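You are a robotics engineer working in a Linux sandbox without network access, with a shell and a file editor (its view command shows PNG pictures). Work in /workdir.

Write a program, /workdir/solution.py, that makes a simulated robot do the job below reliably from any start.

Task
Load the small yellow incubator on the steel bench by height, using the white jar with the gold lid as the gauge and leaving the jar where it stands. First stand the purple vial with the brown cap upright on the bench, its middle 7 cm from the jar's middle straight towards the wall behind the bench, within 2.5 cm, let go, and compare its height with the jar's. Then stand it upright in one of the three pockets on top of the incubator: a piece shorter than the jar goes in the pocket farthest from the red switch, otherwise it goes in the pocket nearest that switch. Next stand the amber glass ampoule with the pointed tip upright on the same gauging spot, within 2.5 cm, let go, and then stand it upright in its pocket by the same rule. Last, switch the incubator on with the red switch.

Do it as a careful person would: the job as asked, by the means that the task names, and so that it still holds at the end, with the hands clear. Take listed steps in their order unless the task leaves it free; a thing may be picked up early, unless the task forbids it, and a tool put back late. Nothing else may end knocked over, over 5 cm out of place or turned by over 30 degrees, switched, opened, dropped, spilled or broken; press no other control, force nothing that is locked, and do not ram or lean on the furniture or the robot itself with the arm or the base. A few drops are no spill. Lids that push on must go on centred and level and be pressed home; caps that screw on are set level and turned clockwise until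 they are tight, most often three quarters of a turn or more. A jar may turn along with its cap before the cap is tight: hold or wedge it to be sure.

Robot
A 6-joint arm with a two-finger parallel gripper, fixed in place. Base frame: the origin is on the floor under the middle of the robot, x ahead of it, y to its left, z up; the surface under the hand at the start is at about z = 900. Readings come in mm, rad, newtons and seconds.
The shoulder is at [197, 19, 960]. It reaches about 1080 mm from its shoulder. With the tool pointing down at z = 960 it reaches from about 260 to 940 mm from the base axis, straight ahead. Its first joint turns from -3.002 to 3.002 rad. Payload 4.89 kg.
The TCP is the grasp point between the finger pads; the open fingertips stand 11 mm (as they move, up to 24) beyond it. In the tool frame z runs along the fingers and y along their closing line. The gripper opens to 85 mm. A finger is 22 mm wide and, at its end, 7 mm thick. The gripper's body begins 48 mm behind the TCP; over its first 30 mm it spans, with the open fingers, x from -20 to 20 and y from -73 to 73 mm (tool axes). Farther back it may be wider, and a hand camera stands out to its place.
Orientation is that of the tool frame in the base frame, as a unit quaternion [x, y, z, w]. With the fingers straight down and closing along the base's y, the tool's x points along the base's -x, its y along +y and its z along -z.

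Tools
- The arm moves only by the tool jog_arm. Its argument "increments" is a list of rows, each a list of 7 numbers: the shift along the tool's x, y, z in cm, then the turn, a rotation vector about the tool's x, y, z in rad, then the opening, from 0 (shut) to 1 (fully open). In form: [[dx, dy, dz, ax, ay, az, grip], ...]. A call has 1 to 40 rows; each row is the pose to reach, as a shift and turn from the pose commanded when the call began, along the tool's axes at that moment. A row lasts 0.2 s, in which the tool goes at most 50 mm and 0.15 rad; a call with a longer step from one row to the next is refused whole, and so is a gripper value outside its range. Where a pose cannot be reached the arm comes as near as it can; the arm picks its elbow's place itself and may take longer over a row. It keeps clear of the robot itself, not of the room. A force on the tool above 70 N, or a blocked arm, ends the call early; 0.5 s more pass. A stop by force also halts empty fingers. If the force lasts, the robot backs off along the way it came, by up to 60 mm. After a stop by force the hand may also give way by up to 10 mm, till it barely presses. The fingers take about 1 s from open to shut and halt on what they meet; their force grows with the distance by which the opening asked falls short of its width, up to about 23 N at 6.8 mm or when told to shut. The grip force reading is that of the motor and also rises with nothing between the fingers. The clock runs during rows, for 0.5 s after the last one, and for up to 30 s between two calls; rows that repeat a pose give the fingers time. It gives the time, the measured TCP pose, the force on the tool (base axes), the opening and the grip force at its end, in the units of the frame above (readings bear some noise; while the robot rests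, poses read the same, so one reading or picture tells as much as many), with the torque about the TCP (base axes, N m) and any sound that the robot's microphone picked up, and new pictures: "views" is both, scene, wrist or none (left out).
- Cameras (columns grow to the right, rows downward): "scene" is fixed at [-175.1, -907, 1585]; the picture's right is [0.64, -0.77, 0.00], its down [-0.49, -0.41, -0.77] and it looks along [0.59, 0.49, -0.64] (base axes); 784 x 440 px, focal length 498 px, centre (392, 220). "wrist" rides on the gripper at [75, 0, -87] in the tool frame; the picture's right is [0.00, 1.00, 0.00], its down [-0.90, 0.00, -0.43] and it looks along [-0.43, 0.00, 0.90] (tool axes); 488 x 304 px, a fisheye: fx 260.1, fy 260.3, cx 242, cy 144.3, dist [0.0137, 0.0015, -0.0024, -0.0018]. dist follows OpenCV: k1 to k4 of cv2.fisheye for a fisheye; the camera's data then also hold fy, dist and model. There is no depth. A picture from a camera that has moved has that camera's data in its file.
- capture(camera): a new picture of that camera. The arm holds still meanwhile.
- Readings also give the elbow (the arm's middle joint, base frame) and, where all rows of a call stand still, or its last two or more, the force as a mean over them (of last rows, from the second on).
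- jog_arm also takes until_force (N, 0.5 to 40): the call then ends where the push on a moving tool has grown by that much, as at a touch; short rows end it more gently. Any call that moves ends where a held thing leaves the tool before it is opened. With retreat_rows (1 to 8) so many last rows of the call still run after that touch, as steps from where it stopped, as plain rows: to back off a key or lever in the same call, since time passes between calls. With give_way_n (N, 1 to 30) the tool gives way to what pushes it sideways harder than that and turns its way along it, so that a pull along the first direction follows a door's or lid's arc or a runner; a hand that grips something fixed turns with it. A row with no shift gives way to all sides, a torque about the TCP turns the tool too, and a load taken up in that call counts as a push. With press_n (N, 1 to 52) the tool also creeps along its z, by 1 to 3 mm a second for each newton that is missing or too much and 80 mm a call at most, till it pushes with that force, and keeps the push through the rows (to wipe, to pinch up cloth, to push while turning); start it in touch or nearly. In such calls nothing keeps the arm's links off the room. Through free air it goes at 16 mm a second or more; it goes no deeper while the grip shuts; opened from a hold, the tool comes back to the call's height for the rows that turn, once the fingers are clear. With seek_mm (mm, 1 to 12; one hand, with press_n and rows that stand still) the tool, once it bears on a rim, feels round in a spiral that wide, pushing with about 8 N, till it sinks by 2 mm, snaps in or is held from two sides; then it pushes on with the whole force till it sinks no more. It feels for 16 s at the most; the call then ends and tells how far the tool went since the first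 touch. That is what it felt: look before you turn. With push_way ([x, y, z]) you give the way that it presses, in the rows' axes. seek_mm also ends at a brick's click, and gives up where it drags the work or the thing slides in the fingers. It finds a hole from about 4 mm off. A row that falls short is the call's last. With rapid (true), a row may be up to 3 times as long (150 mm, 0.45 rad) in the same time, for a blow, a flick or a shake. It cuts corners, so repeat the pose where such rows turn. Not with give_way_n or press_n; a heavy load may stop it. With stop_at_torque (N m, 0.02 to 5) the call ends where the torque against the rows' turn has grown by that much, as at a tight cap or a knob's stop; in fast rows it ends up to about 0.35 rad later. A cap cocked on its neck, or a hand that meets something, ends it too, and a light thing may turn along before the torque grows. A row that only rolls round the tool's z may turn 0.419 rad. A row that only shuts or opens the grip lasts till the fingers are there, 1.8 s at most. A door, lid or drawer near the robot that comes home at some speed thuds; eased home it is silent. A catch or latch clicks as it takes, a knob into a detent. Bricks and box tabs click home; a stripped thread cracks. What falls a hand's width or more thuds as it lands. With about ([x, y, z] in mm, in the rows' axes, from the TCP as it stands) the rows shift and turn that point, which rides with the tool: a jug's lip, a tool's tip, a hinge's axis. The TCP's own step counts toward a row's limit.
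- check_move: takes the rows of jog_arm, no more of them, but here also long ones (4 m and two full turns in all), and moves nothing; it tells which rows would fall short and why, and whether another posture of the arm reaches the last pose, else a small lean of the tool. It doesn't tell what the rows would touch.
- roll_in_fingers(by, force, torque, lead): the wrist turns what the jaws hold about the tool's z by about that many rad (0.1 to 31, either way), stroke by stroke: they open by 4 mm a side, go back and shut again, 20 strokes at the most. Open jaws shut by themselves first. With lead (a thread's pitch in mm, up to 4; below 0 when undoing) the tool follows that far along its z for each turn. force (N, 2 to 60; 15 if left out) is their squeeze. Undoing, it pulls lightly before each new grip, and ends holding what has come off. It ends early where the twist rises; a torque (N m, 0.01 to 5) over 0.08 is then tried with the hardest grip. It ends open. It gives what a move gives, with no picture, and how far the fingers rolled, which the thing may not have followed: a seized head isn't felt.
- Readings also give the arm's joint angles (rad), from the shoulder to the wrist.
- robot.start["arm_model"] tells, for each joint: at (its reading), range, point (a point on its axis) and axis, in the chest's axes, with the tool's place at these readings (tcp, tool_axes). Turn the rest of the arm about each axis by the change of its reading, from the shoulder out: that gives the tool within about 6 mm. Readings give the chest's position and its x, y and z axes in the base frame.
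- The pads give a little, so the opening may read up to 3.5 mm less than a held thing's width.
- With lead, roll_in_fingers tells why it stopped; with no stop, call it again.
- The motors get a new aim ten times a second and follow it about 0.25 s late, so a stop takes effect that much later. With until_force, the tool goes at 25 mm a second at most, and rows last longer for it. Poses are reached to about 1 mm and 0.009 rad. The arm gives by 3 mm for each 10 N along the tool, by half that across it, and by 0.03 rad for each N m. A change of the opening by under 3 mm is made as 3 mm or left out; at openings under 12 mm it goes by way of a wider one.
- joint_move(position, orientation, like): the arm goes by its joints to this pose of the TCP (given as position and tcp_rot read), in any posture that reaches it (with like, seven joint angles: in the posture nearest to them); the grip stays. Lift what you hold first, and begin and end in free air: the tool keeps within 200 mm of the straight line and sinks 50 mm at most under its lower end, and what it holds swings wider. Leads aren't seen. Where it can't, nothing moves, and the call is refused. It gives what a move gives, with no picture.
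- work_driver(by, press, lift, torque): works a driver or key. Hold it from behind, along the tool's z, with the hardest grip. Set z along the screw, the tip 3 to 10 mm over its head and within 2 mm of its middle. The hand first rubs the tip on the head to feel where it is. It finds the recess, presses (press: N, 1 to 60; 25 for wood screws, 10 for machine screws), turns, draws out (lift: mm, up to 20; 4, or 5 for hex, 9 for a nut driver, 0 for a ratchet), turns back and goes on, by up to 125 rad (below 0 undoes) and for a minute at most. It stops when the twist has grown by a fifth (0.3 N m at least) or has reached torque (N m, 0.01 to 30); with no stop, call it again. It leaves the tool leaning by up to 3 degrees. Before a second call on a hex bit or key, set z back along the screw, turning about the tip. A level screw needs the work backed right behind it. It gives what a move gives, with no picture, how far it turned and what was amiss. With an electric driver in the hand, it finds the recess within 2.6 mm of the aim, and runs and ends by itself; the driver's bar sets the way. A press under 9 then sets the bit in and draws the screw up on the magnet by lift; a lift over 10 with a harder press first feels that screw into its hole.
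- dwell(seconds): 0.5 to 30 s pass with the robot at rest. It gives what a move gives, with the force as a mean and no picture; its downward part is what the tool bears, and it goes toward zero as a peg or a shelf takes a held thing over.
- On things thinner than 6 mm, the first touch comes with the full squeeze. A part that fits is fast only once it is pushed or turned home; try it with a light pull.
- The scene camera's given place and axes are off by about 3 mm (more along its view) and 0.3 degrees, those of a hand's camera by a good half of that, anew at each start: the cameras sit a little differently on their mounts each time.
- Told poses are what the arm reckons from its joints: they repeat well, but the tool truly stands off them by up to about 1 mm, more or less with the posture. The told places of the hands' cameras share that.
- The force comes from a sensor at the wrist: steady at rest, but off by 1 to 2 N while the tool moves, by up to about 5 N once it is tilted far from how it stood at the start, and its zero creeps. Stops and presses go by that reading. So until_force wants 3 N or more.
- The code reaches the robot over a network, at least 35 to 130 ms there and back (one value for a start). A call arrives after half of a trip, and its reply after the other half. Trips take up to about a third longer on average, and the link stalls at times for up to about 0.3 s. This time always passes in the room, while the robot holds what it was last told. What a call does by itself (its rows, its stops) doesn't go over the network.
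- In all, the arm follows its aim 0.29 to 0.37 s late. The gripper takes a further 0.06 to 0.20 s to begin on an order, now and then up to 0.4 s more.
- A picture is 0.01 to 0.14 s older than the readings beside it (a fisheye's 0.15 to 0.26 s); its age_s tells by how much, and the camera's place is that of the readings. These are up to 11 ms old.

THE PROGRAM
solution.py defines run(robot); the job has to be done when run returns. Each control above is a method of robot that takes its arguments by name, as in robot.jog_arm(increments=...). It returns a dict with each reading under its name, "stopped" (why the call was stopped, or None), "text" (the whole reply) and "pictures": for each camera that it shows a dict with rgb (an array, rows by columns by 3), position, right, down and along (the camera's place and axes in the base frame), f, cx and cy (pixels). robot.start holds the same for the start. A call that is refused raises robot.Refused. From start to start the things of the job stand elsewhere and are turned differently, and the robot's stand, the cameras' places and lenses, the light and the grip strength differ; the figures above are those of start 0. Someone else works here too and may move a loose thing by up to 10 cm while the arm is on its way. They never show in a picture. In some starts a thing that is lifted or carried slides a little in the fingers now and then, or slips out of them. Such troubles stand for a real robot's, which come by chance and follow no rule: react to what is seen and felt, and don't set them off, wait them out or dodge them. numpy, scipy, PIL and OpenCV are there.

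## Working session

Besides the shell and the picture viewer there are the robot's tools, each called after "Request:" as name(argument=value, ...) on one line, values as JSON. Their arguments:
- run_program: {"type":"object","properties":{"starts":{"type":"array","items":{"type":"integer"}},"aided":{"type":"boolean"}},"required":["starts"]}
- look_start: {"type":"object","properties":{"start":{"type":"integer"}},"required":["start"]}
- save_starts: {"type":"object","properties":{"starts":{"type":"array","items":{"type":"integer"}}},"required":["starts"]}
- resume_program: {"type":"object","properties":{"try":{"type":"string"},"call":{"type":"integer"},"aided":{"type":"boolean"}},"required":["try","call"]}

Start 0 reads:
time: 0.0
position: [250.7, -402.7, 1229.3]
tcp_rot: [0.0, 1.0, 0.0, 0.0]
contact_force: [0.0, 0.0, 0.0]
moment: [0.0, 0.0, 0.0]
finger_gap: 85.1
grasp_force: 0.1
joint angles: [-1.435, -0.133, 0.0, 1.473, 1.339, 1.571, -1.435]
elbow: [58.9, 57.0, 1380.9]
chest position: [-0.1, -0.0, 959.9]
chest axes: [[1.0, 0.0, 0.0], [0.0, 1.0, 0.0], [0.0, 0.0, 1.0]]
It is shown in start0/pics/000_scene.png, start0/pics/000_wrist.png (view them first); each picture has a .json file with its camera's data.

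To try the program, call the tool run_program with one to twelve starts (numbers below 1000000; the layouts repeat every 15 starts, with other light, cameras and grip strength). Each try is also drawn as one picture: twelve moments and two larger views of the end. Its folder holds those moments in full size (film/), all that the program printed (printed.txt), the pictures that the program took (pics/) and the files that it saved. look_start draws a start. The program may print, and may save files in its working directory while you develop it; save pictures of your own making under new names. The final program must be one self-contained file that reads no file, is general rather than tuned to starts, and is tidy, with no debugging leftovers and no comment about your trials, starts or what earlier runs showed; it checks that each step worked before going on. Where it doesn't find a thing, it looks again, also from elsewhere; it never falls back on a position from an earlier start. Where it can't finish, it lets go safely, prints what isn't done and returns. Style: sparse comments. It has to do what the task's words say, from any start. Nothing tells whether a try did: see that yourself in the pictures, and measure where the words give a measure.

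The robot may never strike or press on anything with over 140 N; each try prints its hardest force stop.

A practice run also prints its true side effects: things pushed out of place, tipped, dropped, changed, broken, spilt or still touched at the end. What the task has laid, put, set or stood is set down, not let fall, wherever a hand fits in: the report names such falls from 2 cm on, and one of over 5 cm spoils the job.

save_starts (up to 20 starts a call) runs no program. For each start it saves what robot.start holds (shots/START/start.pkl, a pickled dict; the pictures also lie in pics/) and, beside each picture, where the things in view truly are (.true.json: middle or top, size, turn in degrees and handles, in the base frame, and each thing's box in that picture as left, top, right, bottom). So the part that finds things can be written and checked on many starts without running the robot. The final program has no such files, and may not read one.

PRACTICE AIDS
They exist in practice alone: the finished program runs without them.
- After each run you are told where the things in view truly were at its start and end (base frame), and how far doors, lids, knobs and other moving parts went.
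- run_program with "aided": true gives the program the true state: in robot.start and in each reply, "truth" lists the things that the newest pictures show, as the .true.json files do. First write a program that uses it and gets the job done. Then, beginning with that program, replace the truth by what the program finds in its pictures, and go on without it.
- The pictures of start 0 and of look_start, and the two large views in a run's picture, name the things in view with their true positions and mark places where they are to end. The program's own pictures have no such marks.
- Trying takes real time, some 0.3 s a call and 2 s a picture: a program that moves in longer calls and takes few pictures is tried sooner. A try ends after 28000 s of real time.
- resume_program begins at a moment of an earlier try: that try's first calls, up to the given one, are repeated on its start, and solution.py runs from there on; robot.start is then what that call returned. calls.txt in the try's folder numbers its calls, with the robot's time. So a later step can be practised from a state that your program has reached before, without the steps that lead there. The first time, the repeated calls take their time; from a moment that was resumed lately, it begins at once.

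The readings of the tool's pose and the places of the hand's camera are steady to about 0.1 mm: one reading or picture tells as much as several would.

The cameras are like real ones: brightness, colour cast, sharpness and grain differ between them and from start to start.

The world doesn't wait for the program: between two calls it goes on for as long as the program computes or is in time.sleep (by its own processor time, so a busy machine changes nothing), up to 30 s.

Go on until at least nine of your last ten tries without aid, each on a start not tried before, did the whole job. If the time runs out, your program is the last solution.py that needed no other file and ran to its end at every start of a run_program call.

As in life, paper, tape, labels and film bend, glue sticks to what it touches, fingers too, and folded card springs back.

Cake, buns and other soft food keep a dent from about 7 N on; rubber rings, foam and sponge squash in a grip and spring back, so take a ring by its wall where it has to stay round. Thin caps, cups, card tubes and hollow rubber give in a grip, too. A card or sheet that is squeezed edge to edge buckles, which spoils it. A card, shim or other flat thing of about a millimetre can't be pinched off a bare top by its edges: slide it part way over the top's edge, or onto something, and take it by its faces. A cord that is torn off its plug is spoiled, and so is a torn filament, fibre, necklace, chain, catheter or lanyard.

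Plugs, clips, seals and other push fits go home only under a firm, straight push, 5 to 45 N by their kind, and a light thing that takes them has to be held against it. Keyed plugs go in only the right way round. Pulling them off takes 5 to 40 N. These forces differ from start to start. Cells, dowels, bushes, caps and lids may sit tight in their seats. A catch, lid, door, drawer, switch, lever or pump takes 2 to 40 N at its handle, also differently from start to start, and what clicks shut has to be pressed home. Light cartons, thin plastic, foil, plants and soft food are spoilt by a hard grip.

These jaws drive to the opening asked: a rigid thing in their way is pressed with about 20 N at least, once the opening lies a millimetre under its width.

```bash
cd /workdir; ls -laR . | head -50; cat start0/pics/*.json; nproc; python3 -c "import cv2, scipy, numpy; print(cv2.__version__, scipy.__version__, numpy.__version__)"; pip list 2>/dev/null
```

```text
.:
total 16
drwxr-xr-x  4 agent agent 4096 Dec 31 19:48 .
drwxr-xr-x 22 root  root  4096 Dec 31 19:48 ..
drwxr-xr-x  2 agent agent 4096 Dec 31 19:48 pics
drwxr-xr-x  3 agent agent 4096 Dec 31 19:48 start0

./pics:
total 8
drwxr-xr-x 2 agent agent 4096 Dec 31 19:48 .
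drwxr-xr-x 4 agent agent 4096 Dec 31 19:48 ..

./start0:
total 12
drwxr-xr-x 3 agent agent 4096 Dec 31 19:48 .
drwxr-xr-x 4 agent agent 4096 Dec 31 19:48 ..
drwxr-xr-x 2 agent agent 4096 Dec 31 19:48 pics

./start0/pics:
total 776
drwxr-xr-x 2 agent agent   4096 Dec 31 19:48 .
drwxr-xr-x 3 agent agent   4096 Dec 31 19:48 ..
-rw-r--r-- 1 agent agent    193 Jan  1  1970 000_scene.json
-rw-r--r-- 1 agent agent 537542 Jan  1  1970 000_scene.png
-rw-r--r-- 1 agent agent    271 Jan  1  1970 000_wrist.json
-rw-r--r-- 1 agent agent 235340 Jan  1  1970 000_wrist.png
{"position": [-175.1, -907.0, 1585.0], "right": [0.638, -0.77, 0.0], "down": [-0.4921, -0.4077, -0.7692], "along": [0.5923, 0.4907, -0.639], "f": 497.5, "cx": 392.0, "cy": 220.0, "age_s": 0.12}{"position": [175.5, -403.3, 1317.6], "right": [0.0005, 1.0, -0.0018], "down": [0.9025, 0.0003, 0.4308], "along": [0.4308, -0.0019, -0.9025], "f": 260.1, "cx": 242.0, "cy": 144.3, "fy": 260.3, "dist": [0.0137, 0.0015, -0.0024, -0.0018], "model": "fisheye", "age_s": 0.21}2
4.12.0 1.16.1 2.3.5
```

View /workdir/start0/pics/000_scene.png

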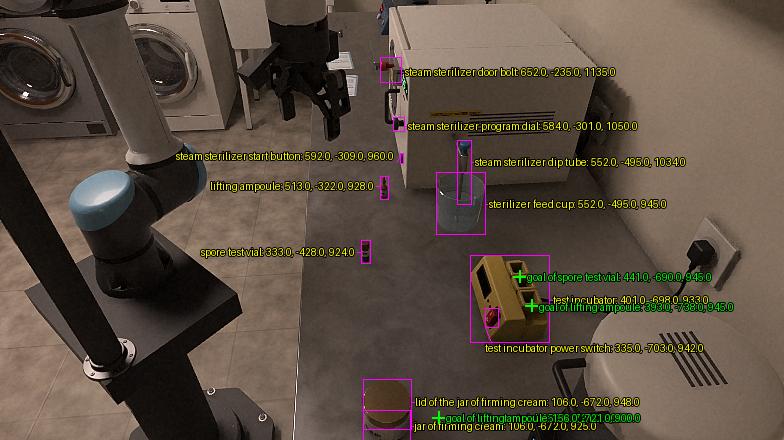

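View /workdir/start0/pics/000_wrist.png

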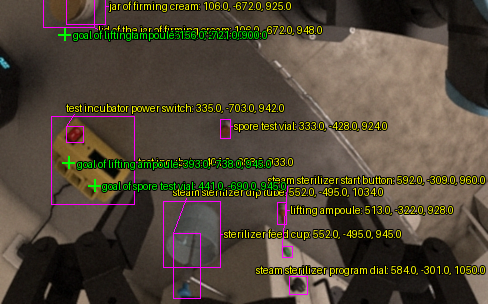

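Request:
save_starts(starts=[0,1,2,3,4,5,6,7,8,9,10,11,12,13,14,15,16,17,18,19])

```text
shots/0: start.pkl, pics/000_scene.true.json, pics/000_wrist.true.json
shots/1: start.pkl, pics/000_scene.true.json, pics/000_wrist.true.json
shots/2: start.pkl, pics/000_scene.true.json, pics/000_wrist.true.json
shots/3: start.pkl, pics/000_scene.true.json, pics/000_wrist.true.json
shots/4: start.pkl, pics/000_scene.true.json, pics/000_wrist.true.json
shots/5: start.pkl, pics/000_scene.true.json, pics/000_wrist.true.json
shots/6: start.pkl, pics/000_scene.true.json, pics/000_wrist.true.json
shots/7: start.pkl, pics/000_scene.true.json, pics/000_wrist.true.json
shots/8: start.pkl, pics/000_scene.true.json, pics/000_wrist.true.json
shots/9: start.pkl, pics/000_scene.true.json, pics/000_wrist.true.json
shots/10: start.pkl, pics/000_scene.true.json, pics/000_wrist.true.json
shots/11: start.pkl, pics/000_scene.true.json, pics/000_wrist.true.json
shots/12: start.pkl, pics/000_scene.true.json, pics/000_wrist.true.json
shots/13: start.pkl, pics/000_scene.true.json, pics/000_wrist.true.json
shots/14: start.pkl, pics/000_scene.true.json, pics/000_wrist.true.json
shots/15: start.pkl, pics/000_scene.true.json, pics/000_wrist.true.json
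shots/16: start.pkl, pics/000_scene.true.json, pics/000_wrist.true.json
shots/17: start.pkl, pics/000_scene.true.json, pics/000_wrist.true.json
shots/18: start.pkl, pics/000_scene.true.json, pics/000_wrist.true.json
shots/19: start.pkl, pics/000_scene.true.json, pics/000_wrist.true.json
```

```bash
cd /workdir; ls shots/0/pics; cat shots/0/pics/000_scene.true.json; echo; cat shots/0/pics/000_wrist.true.json; python3 -c "
import pickle
s=pickle.load(open('shots/0/start.pkl','rb'))
for k,v in s.items():
    if k!='pictures': print(k,repr(v))
for k,v in s['pictures'].items():
    print(k,{a:(b if a!='rgb' else b.shape) for a,b in v.items()})
"
```

```text
000_scene.json
000_scene.png
000_scene.true.json
000_wrist.json
000_wrist.png
000_wrist.true.json
{"time_s": 0.0, "things": [{"name": "spore test vial", "centre": [333.0, -428.0, 924.0], "size": [17.0, 17.0, 48.0], "yaw": -89.0, "tilt": 0, "foot_top_z": [900.0, 948.0], "box": [361, 240, 370, 263]}, {"name": "sterilizing bench top", "top": [523.0, -226.0, 900.0], "size": [2440.0, 200.0], "yaw": -135.0}, {"name": "test incubator left pocket", "top": [441.0, -690.0, 945.0], "size": [22.0, 22.0], "yaw": -135.0}, {"name": "lifting ampoule", "centre": [513.0, -322.0, 928.0], "size": [16.0, 16.0, 56.0], "yaw": -132.0, "tilt": 0, "foot_top_z": [900.0, 956.0], "box": [380, 176, 388, 199]}, {"name": "test incubator right pocket", "top": [393.0, -738.0, 945.0], "size": [22.0, 22.0], "yaw": -135.0}, {"name": "test incubator power switch", "centre": [335.0, -703.0, 942.0], "handles": [[333.0, -700.0, 943.0]], "moves": "turns", "axis": [0.71, 0.71, 0.0], "pivot": [336.0, -704.0, 942.0], "now": -7.0, "shut_open": [-7.0, 7.0], "box": [485, 308, 498, 327]}, {"name": "steam sterilizer dip tube", "centre": [552.0, -495.0, 1034.0], "handles":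 [[552.0, -495.0, 1088.0]], "moves": "slides", "axis": [0.0, 0.0, 1.0], "now": -0.0, "shut_open": [0.0, 110.0], "box": [457, 140, 471, 204]}, {"name": "steam sterilizer program dial", "centre": [584.0, -301.0, 1050.0], "handles": [[581.0, -298.0, 1050.0]], "moves": "turns", "axis": [0.71, -0.71, 0.0], "pivot": [594.0, -311.0, 1050.0], "now": 0.0, "shut_open": [0.0, 60.0], "box": [393, 117, 404, 131]}, {"name": "lid of the jar of firming cream", "centre": [106.0, -672.0, 948.0], "size": [67.0, 67.0, 16.0], "yaw": 135.0, "tilt": 0, "foot_top_z": [940.0, 956.0], "box": [363, 379, 411, 429]}, {"name": "sterilizer feed cup", "centre": [552.0, -495.0, 945.0], "size": [100.0, 98.0, 90.0], "yaw": 135.0, "tilt": 0, "foot_top_z": [900.0, 990.0], "box": [436, 172, 485, 234]}, {"name": "jar of firming cream", "centre": [106.0, -672.0, 925.0], "size": [66.0, 66.0, 51.0], "yaw": 135.0, "tilt": 0, "foot_top_z": [900.0, 951.0], "box": [363, 410, 410, 440]}, {"name": "steam sterilizer start button", "centre": [592.0, -309.0, 960.0], "handles": [[590.0, -307.0, 960.0]], "moves": "slides", "axis": [0.71, -0.71, 0.0], "now": -0.0, "shut_open": [0.0, 3.0], "box": [400, 153, 403, 163]}, {"name": "steam sterilizer door bolt", "centre": [652.0, -235.0, 1135.0], "handles": [[646.0, -208.0, 1135.0]], "moves": "slides", "axis": [0.71, 0.71, 0.0], "now": 0.0, "shut_open": [0.0, 30.0], "box": [380, 57, 401, 82]}, {"name": "test incubator", "centre": [401.0, -698.0, 933.0], "size": [150.0, 97.0, 67.0], "yaw": -135.0, "tilt": 0, "foot_top_z": [900.0, 967.0], "box": [470, 255, 549, 342]}]}
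{"time_s": 0.0, "things": [{"name": "spore test vial", "centre": [333.0, -428.0, 924.0], "size": [17.0, 17.0, 48.0], "yaw": -89.0, "tilt": 0, "foot_top_z": [900.0, 948.0], "box": [220, 119, 230, 138]}, {"name": "sterilizing bench top", "top": [523.0, -226.0, 900.0], "size": [2440.0, 200.0], "yaw": -135.0}, {"name": "test incubator left pocket", "top": [441.0, -690.0, 945.0], "size": [22.0, 22.0], "yaw": -135.0}, {"name": "lifting ampoule", "centre": [513.0, -322.0, 928.0], "size": [16.0, 16.0, 56.0], "yaw": -132.0, "tilt": 0, "foot_top_z": [900.0, 956.0], "box": [277, 202, 286, 224]}, {"name": "test incubator right pocket", "top": [393.0, -738.0, 945.0], "size": [22.0, 22.0], "yaw": -135.0}, {"name": "test incubator power switch", "centre": [335.0, -703.0, 942.0], "handles": [[333.0, -700.0, 943.0]], "moves": "turns", "axis": [0.71, 0.71, 0.0], "pivot": [336.0, -704.0, 942.0], "now": -7.0, "shut_open": [-7.0, 7.0], "box": [66, 126, 83, 142]}, {"name": "steam sterilizer dip tube", "centre": [552.0, -495.0, 1034.0], "handles": [[552.0, -495.0, 1088.0]], "moves": "slides", "axis": [0.0, 0.0, 1.0], "now": -0.0, "shut_open": [0.0, 110.0], "box": [173, 233, 200, 298]}, {"name": "steam sterilizer program dial", "centre": [584.0, -301.0, 1050.0], "handles": [[581.0, -298.0, 1050.0]], "moves": "turns", "axis": [0.71, -0.71, 0.0], "pivot": [594.0, -311.0, 1050.0], "now": 0.0, "shut_open": [0.0, 60.0], "box": [289, 276, 307, 294]}, {"name": "lid of the jar of firming cream", "centre": [106.0, -672.0, 948.0], "size": [67.0, 67.0, 16.0], "yaw": 135.0, "tilt": 0, "foot_top_z": [940.0, 956.0], "box": [43, -28, 94, 27]}, {"name": "sterilizer feed cup", "centre": [552.0, -495.0, 945.0], "size": [100.0, 98.0, 90.0], "yaw": 135.0, "tilt": 0, "foot_top_z": [900.0, 990.0], "box": [163, 201,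 220, 267]}, {"name": "jar of firming cream", "centre": [106.0, -672.0, 925.0], "size": [66.0, 66.0, 51.0], "yaw": 135.0, "tilt": 0, "foot_top_z": [900.0, 951.0], "box": [66, -26, 105, 24]}, {"name": "steam sterilizer start button", "centre": [592.0, -309.0, 960.0], "handles": [[590.0, -307.0, 960.0]], "moves": "slides", "axis": [0.71, -0.71, 0.0], "now": -0.0, "shut_open": [0.0, 3.0], "box": [282, 246, 292, 257]}, {"name": "steam sterilizer door bolt", "centre": [652.0, -235.0, 1135.0], "handles": [[646.0, -208.0, 1135.0]], "moves": "slides", "axis": [0.71, 0.71, 0.0], "now": 0.0, "shut_open": [0.0, 30.0]}, {"name": "test incubator", "centre": [401.0, -698.0, 933.0], "size": [150.0, 97.0, 67.0], "yaw": -135.0, "tilt": 0, "foot_top_z": [900.0, 967.0], "box": [51, 116, 134, 204]}]}stopped None
text 'time: 0.0\nposition: [250.7, -402.7, 1229.3]\ntcp_rot: [0.0, 1.0, 0.0, 0.0]\ncontact_force: [0.0, 0.0, 0.0]\nmoment: [0.0, 0.0, 0.0]\nfinger_gap: 85.1\ngrasp_force: 0.1\njoint angles: [-1.435, -0.133, 0.0, 1.473, 1.339, 1.571, -1.435]\nelbow: [58.9, 57.0, 1380.9]\nchest position: [-0.1, -0.0, 959.9]\nchest axes: [[1.0, 0.0, 0.0], [0.0, 1.0, 0.0], [0.0, 0.0, 1.0]]'
time 0.0
position [250.7, -402.7, 1229.3]
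tcp_rot [0.0, 1.0, 0.0, 0.0]
contact_force [0.0, 0.0, 0.0]
moment [0.0, 0.0, 0.0]
finger_gap 85.1
grasp_force 0.1
joint angles [-1.435, -0.133, 0.0, 1.473, 1.339, 1.571, -1.435]
elbow [58.9, 57.0, 1380.9]
chest position [-0.1, -0.0, 959.9]
chest axes [[1.0, 0.0, 0.0], [0.0, 1.0, 0.0], [0.0, 0.0, 1.0]]
arm_model {'at': [-1.43379, -0.13352, 0.0, 1.47271, 1.33937, 1.57045, -1.43431], 'range': [[-2.96706, 2.96706], [-1.65806, 1.95477], [0.0, 0.0], [0.03491, 2.86234], [-1.15192, 4.76475], [-2.96706, 2.96706], [-3.05433, 3.05433]], 'point': [[60.0, 0.0, 0.0], [196.7, 18.8, 0.0], [196.7, 18.8, 0.0], [59.2, 57.0, 421.2], [111.3, -321.0, 511.2], [237.1, -303.7, 511.2], [250.8, -402.7, 411.2]], 'axis': [[0.0, 0.0, 1.0], [0.9906, 0.1365, 0.0], [0.0, 0.0, 0.0], [0.9906, 0.1365, 0.0], [-0.9906, -0.1365, 0.0], [-0.1365, 0.9906, -0.0002], [0.0003, -0.0001, -1.0]], 'slides': [False, False, False, False, False, False, False], 'tcp': [250.8, -402.7, 269.2], 'tool_axes': [[-1.0, -0.0005, -0.0003], [-0.0005, 1.0, -0.0001], [0.0003, -0.0001, -1.0]]}
scene {'position': array([-175.1, -907. , 1585. ]), 'right': array([ 0.638, -0.77 ,  0.   ]), 'down': array([-0.4921, -0.4077, -0.7692]), 'along': array([ 0.5923,  0.4907, -0.639 ]), 'f': 497.5, 'cx': 392.0, 'cy': 220.0, 'age_s': 0.12, 'rgb': (440, 784, 3)}
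wrist {'position': array([ 175.5, -403.3, 1317.6]), 'right': array([ 5.0e-04,  1.0e+00, -1.8e-03]), 'down': array([9.025e-01, 3.000e-04, 4.308e-01]), 'along': array([ 0.4308, -0.0019, -0.9025]), 'f': 260.1, 'cx': 242.0, 'cy': 144.3, 'fy': 260.3, 'dist': array([ 0.0137,  0.0015, -0.0024, -0.0018]), 'model': 'fisheye', 'age_s': 0.21, 'rgb': (304, 488, 3)}
```

```bash
cd /workdir; mkdir -p v; python3 -c "
from PIL import Image, ImageDraw
for g in range(4):
    im=Image.new('RGB',(784*2,440*2))
    for i in range(4):
        n=g*4+i
        a=Image.open(f'shots/{n}/pics/000_scene.png').convert('RGB'); ImageDraw.Draw(a).text((5,5),str(n),fill='red')
        im.paste(a,((i%2)*784,(i//2)*440))
    im.save(f'v/sc{g}.png')
im=Image.new('RGB',(488*4,304*4))
for n in range(16):
    a=Image.open(f'shots/{n}/pics/000_wrist.png').convert('RGB'); ImageDraw.Draw(a).text((5,5),str(n),fill='red')
    im.paste(a,((n%4)*488,(n//4)*304))
im.save('v/wr.png')
"
```

```text
(no output)
```

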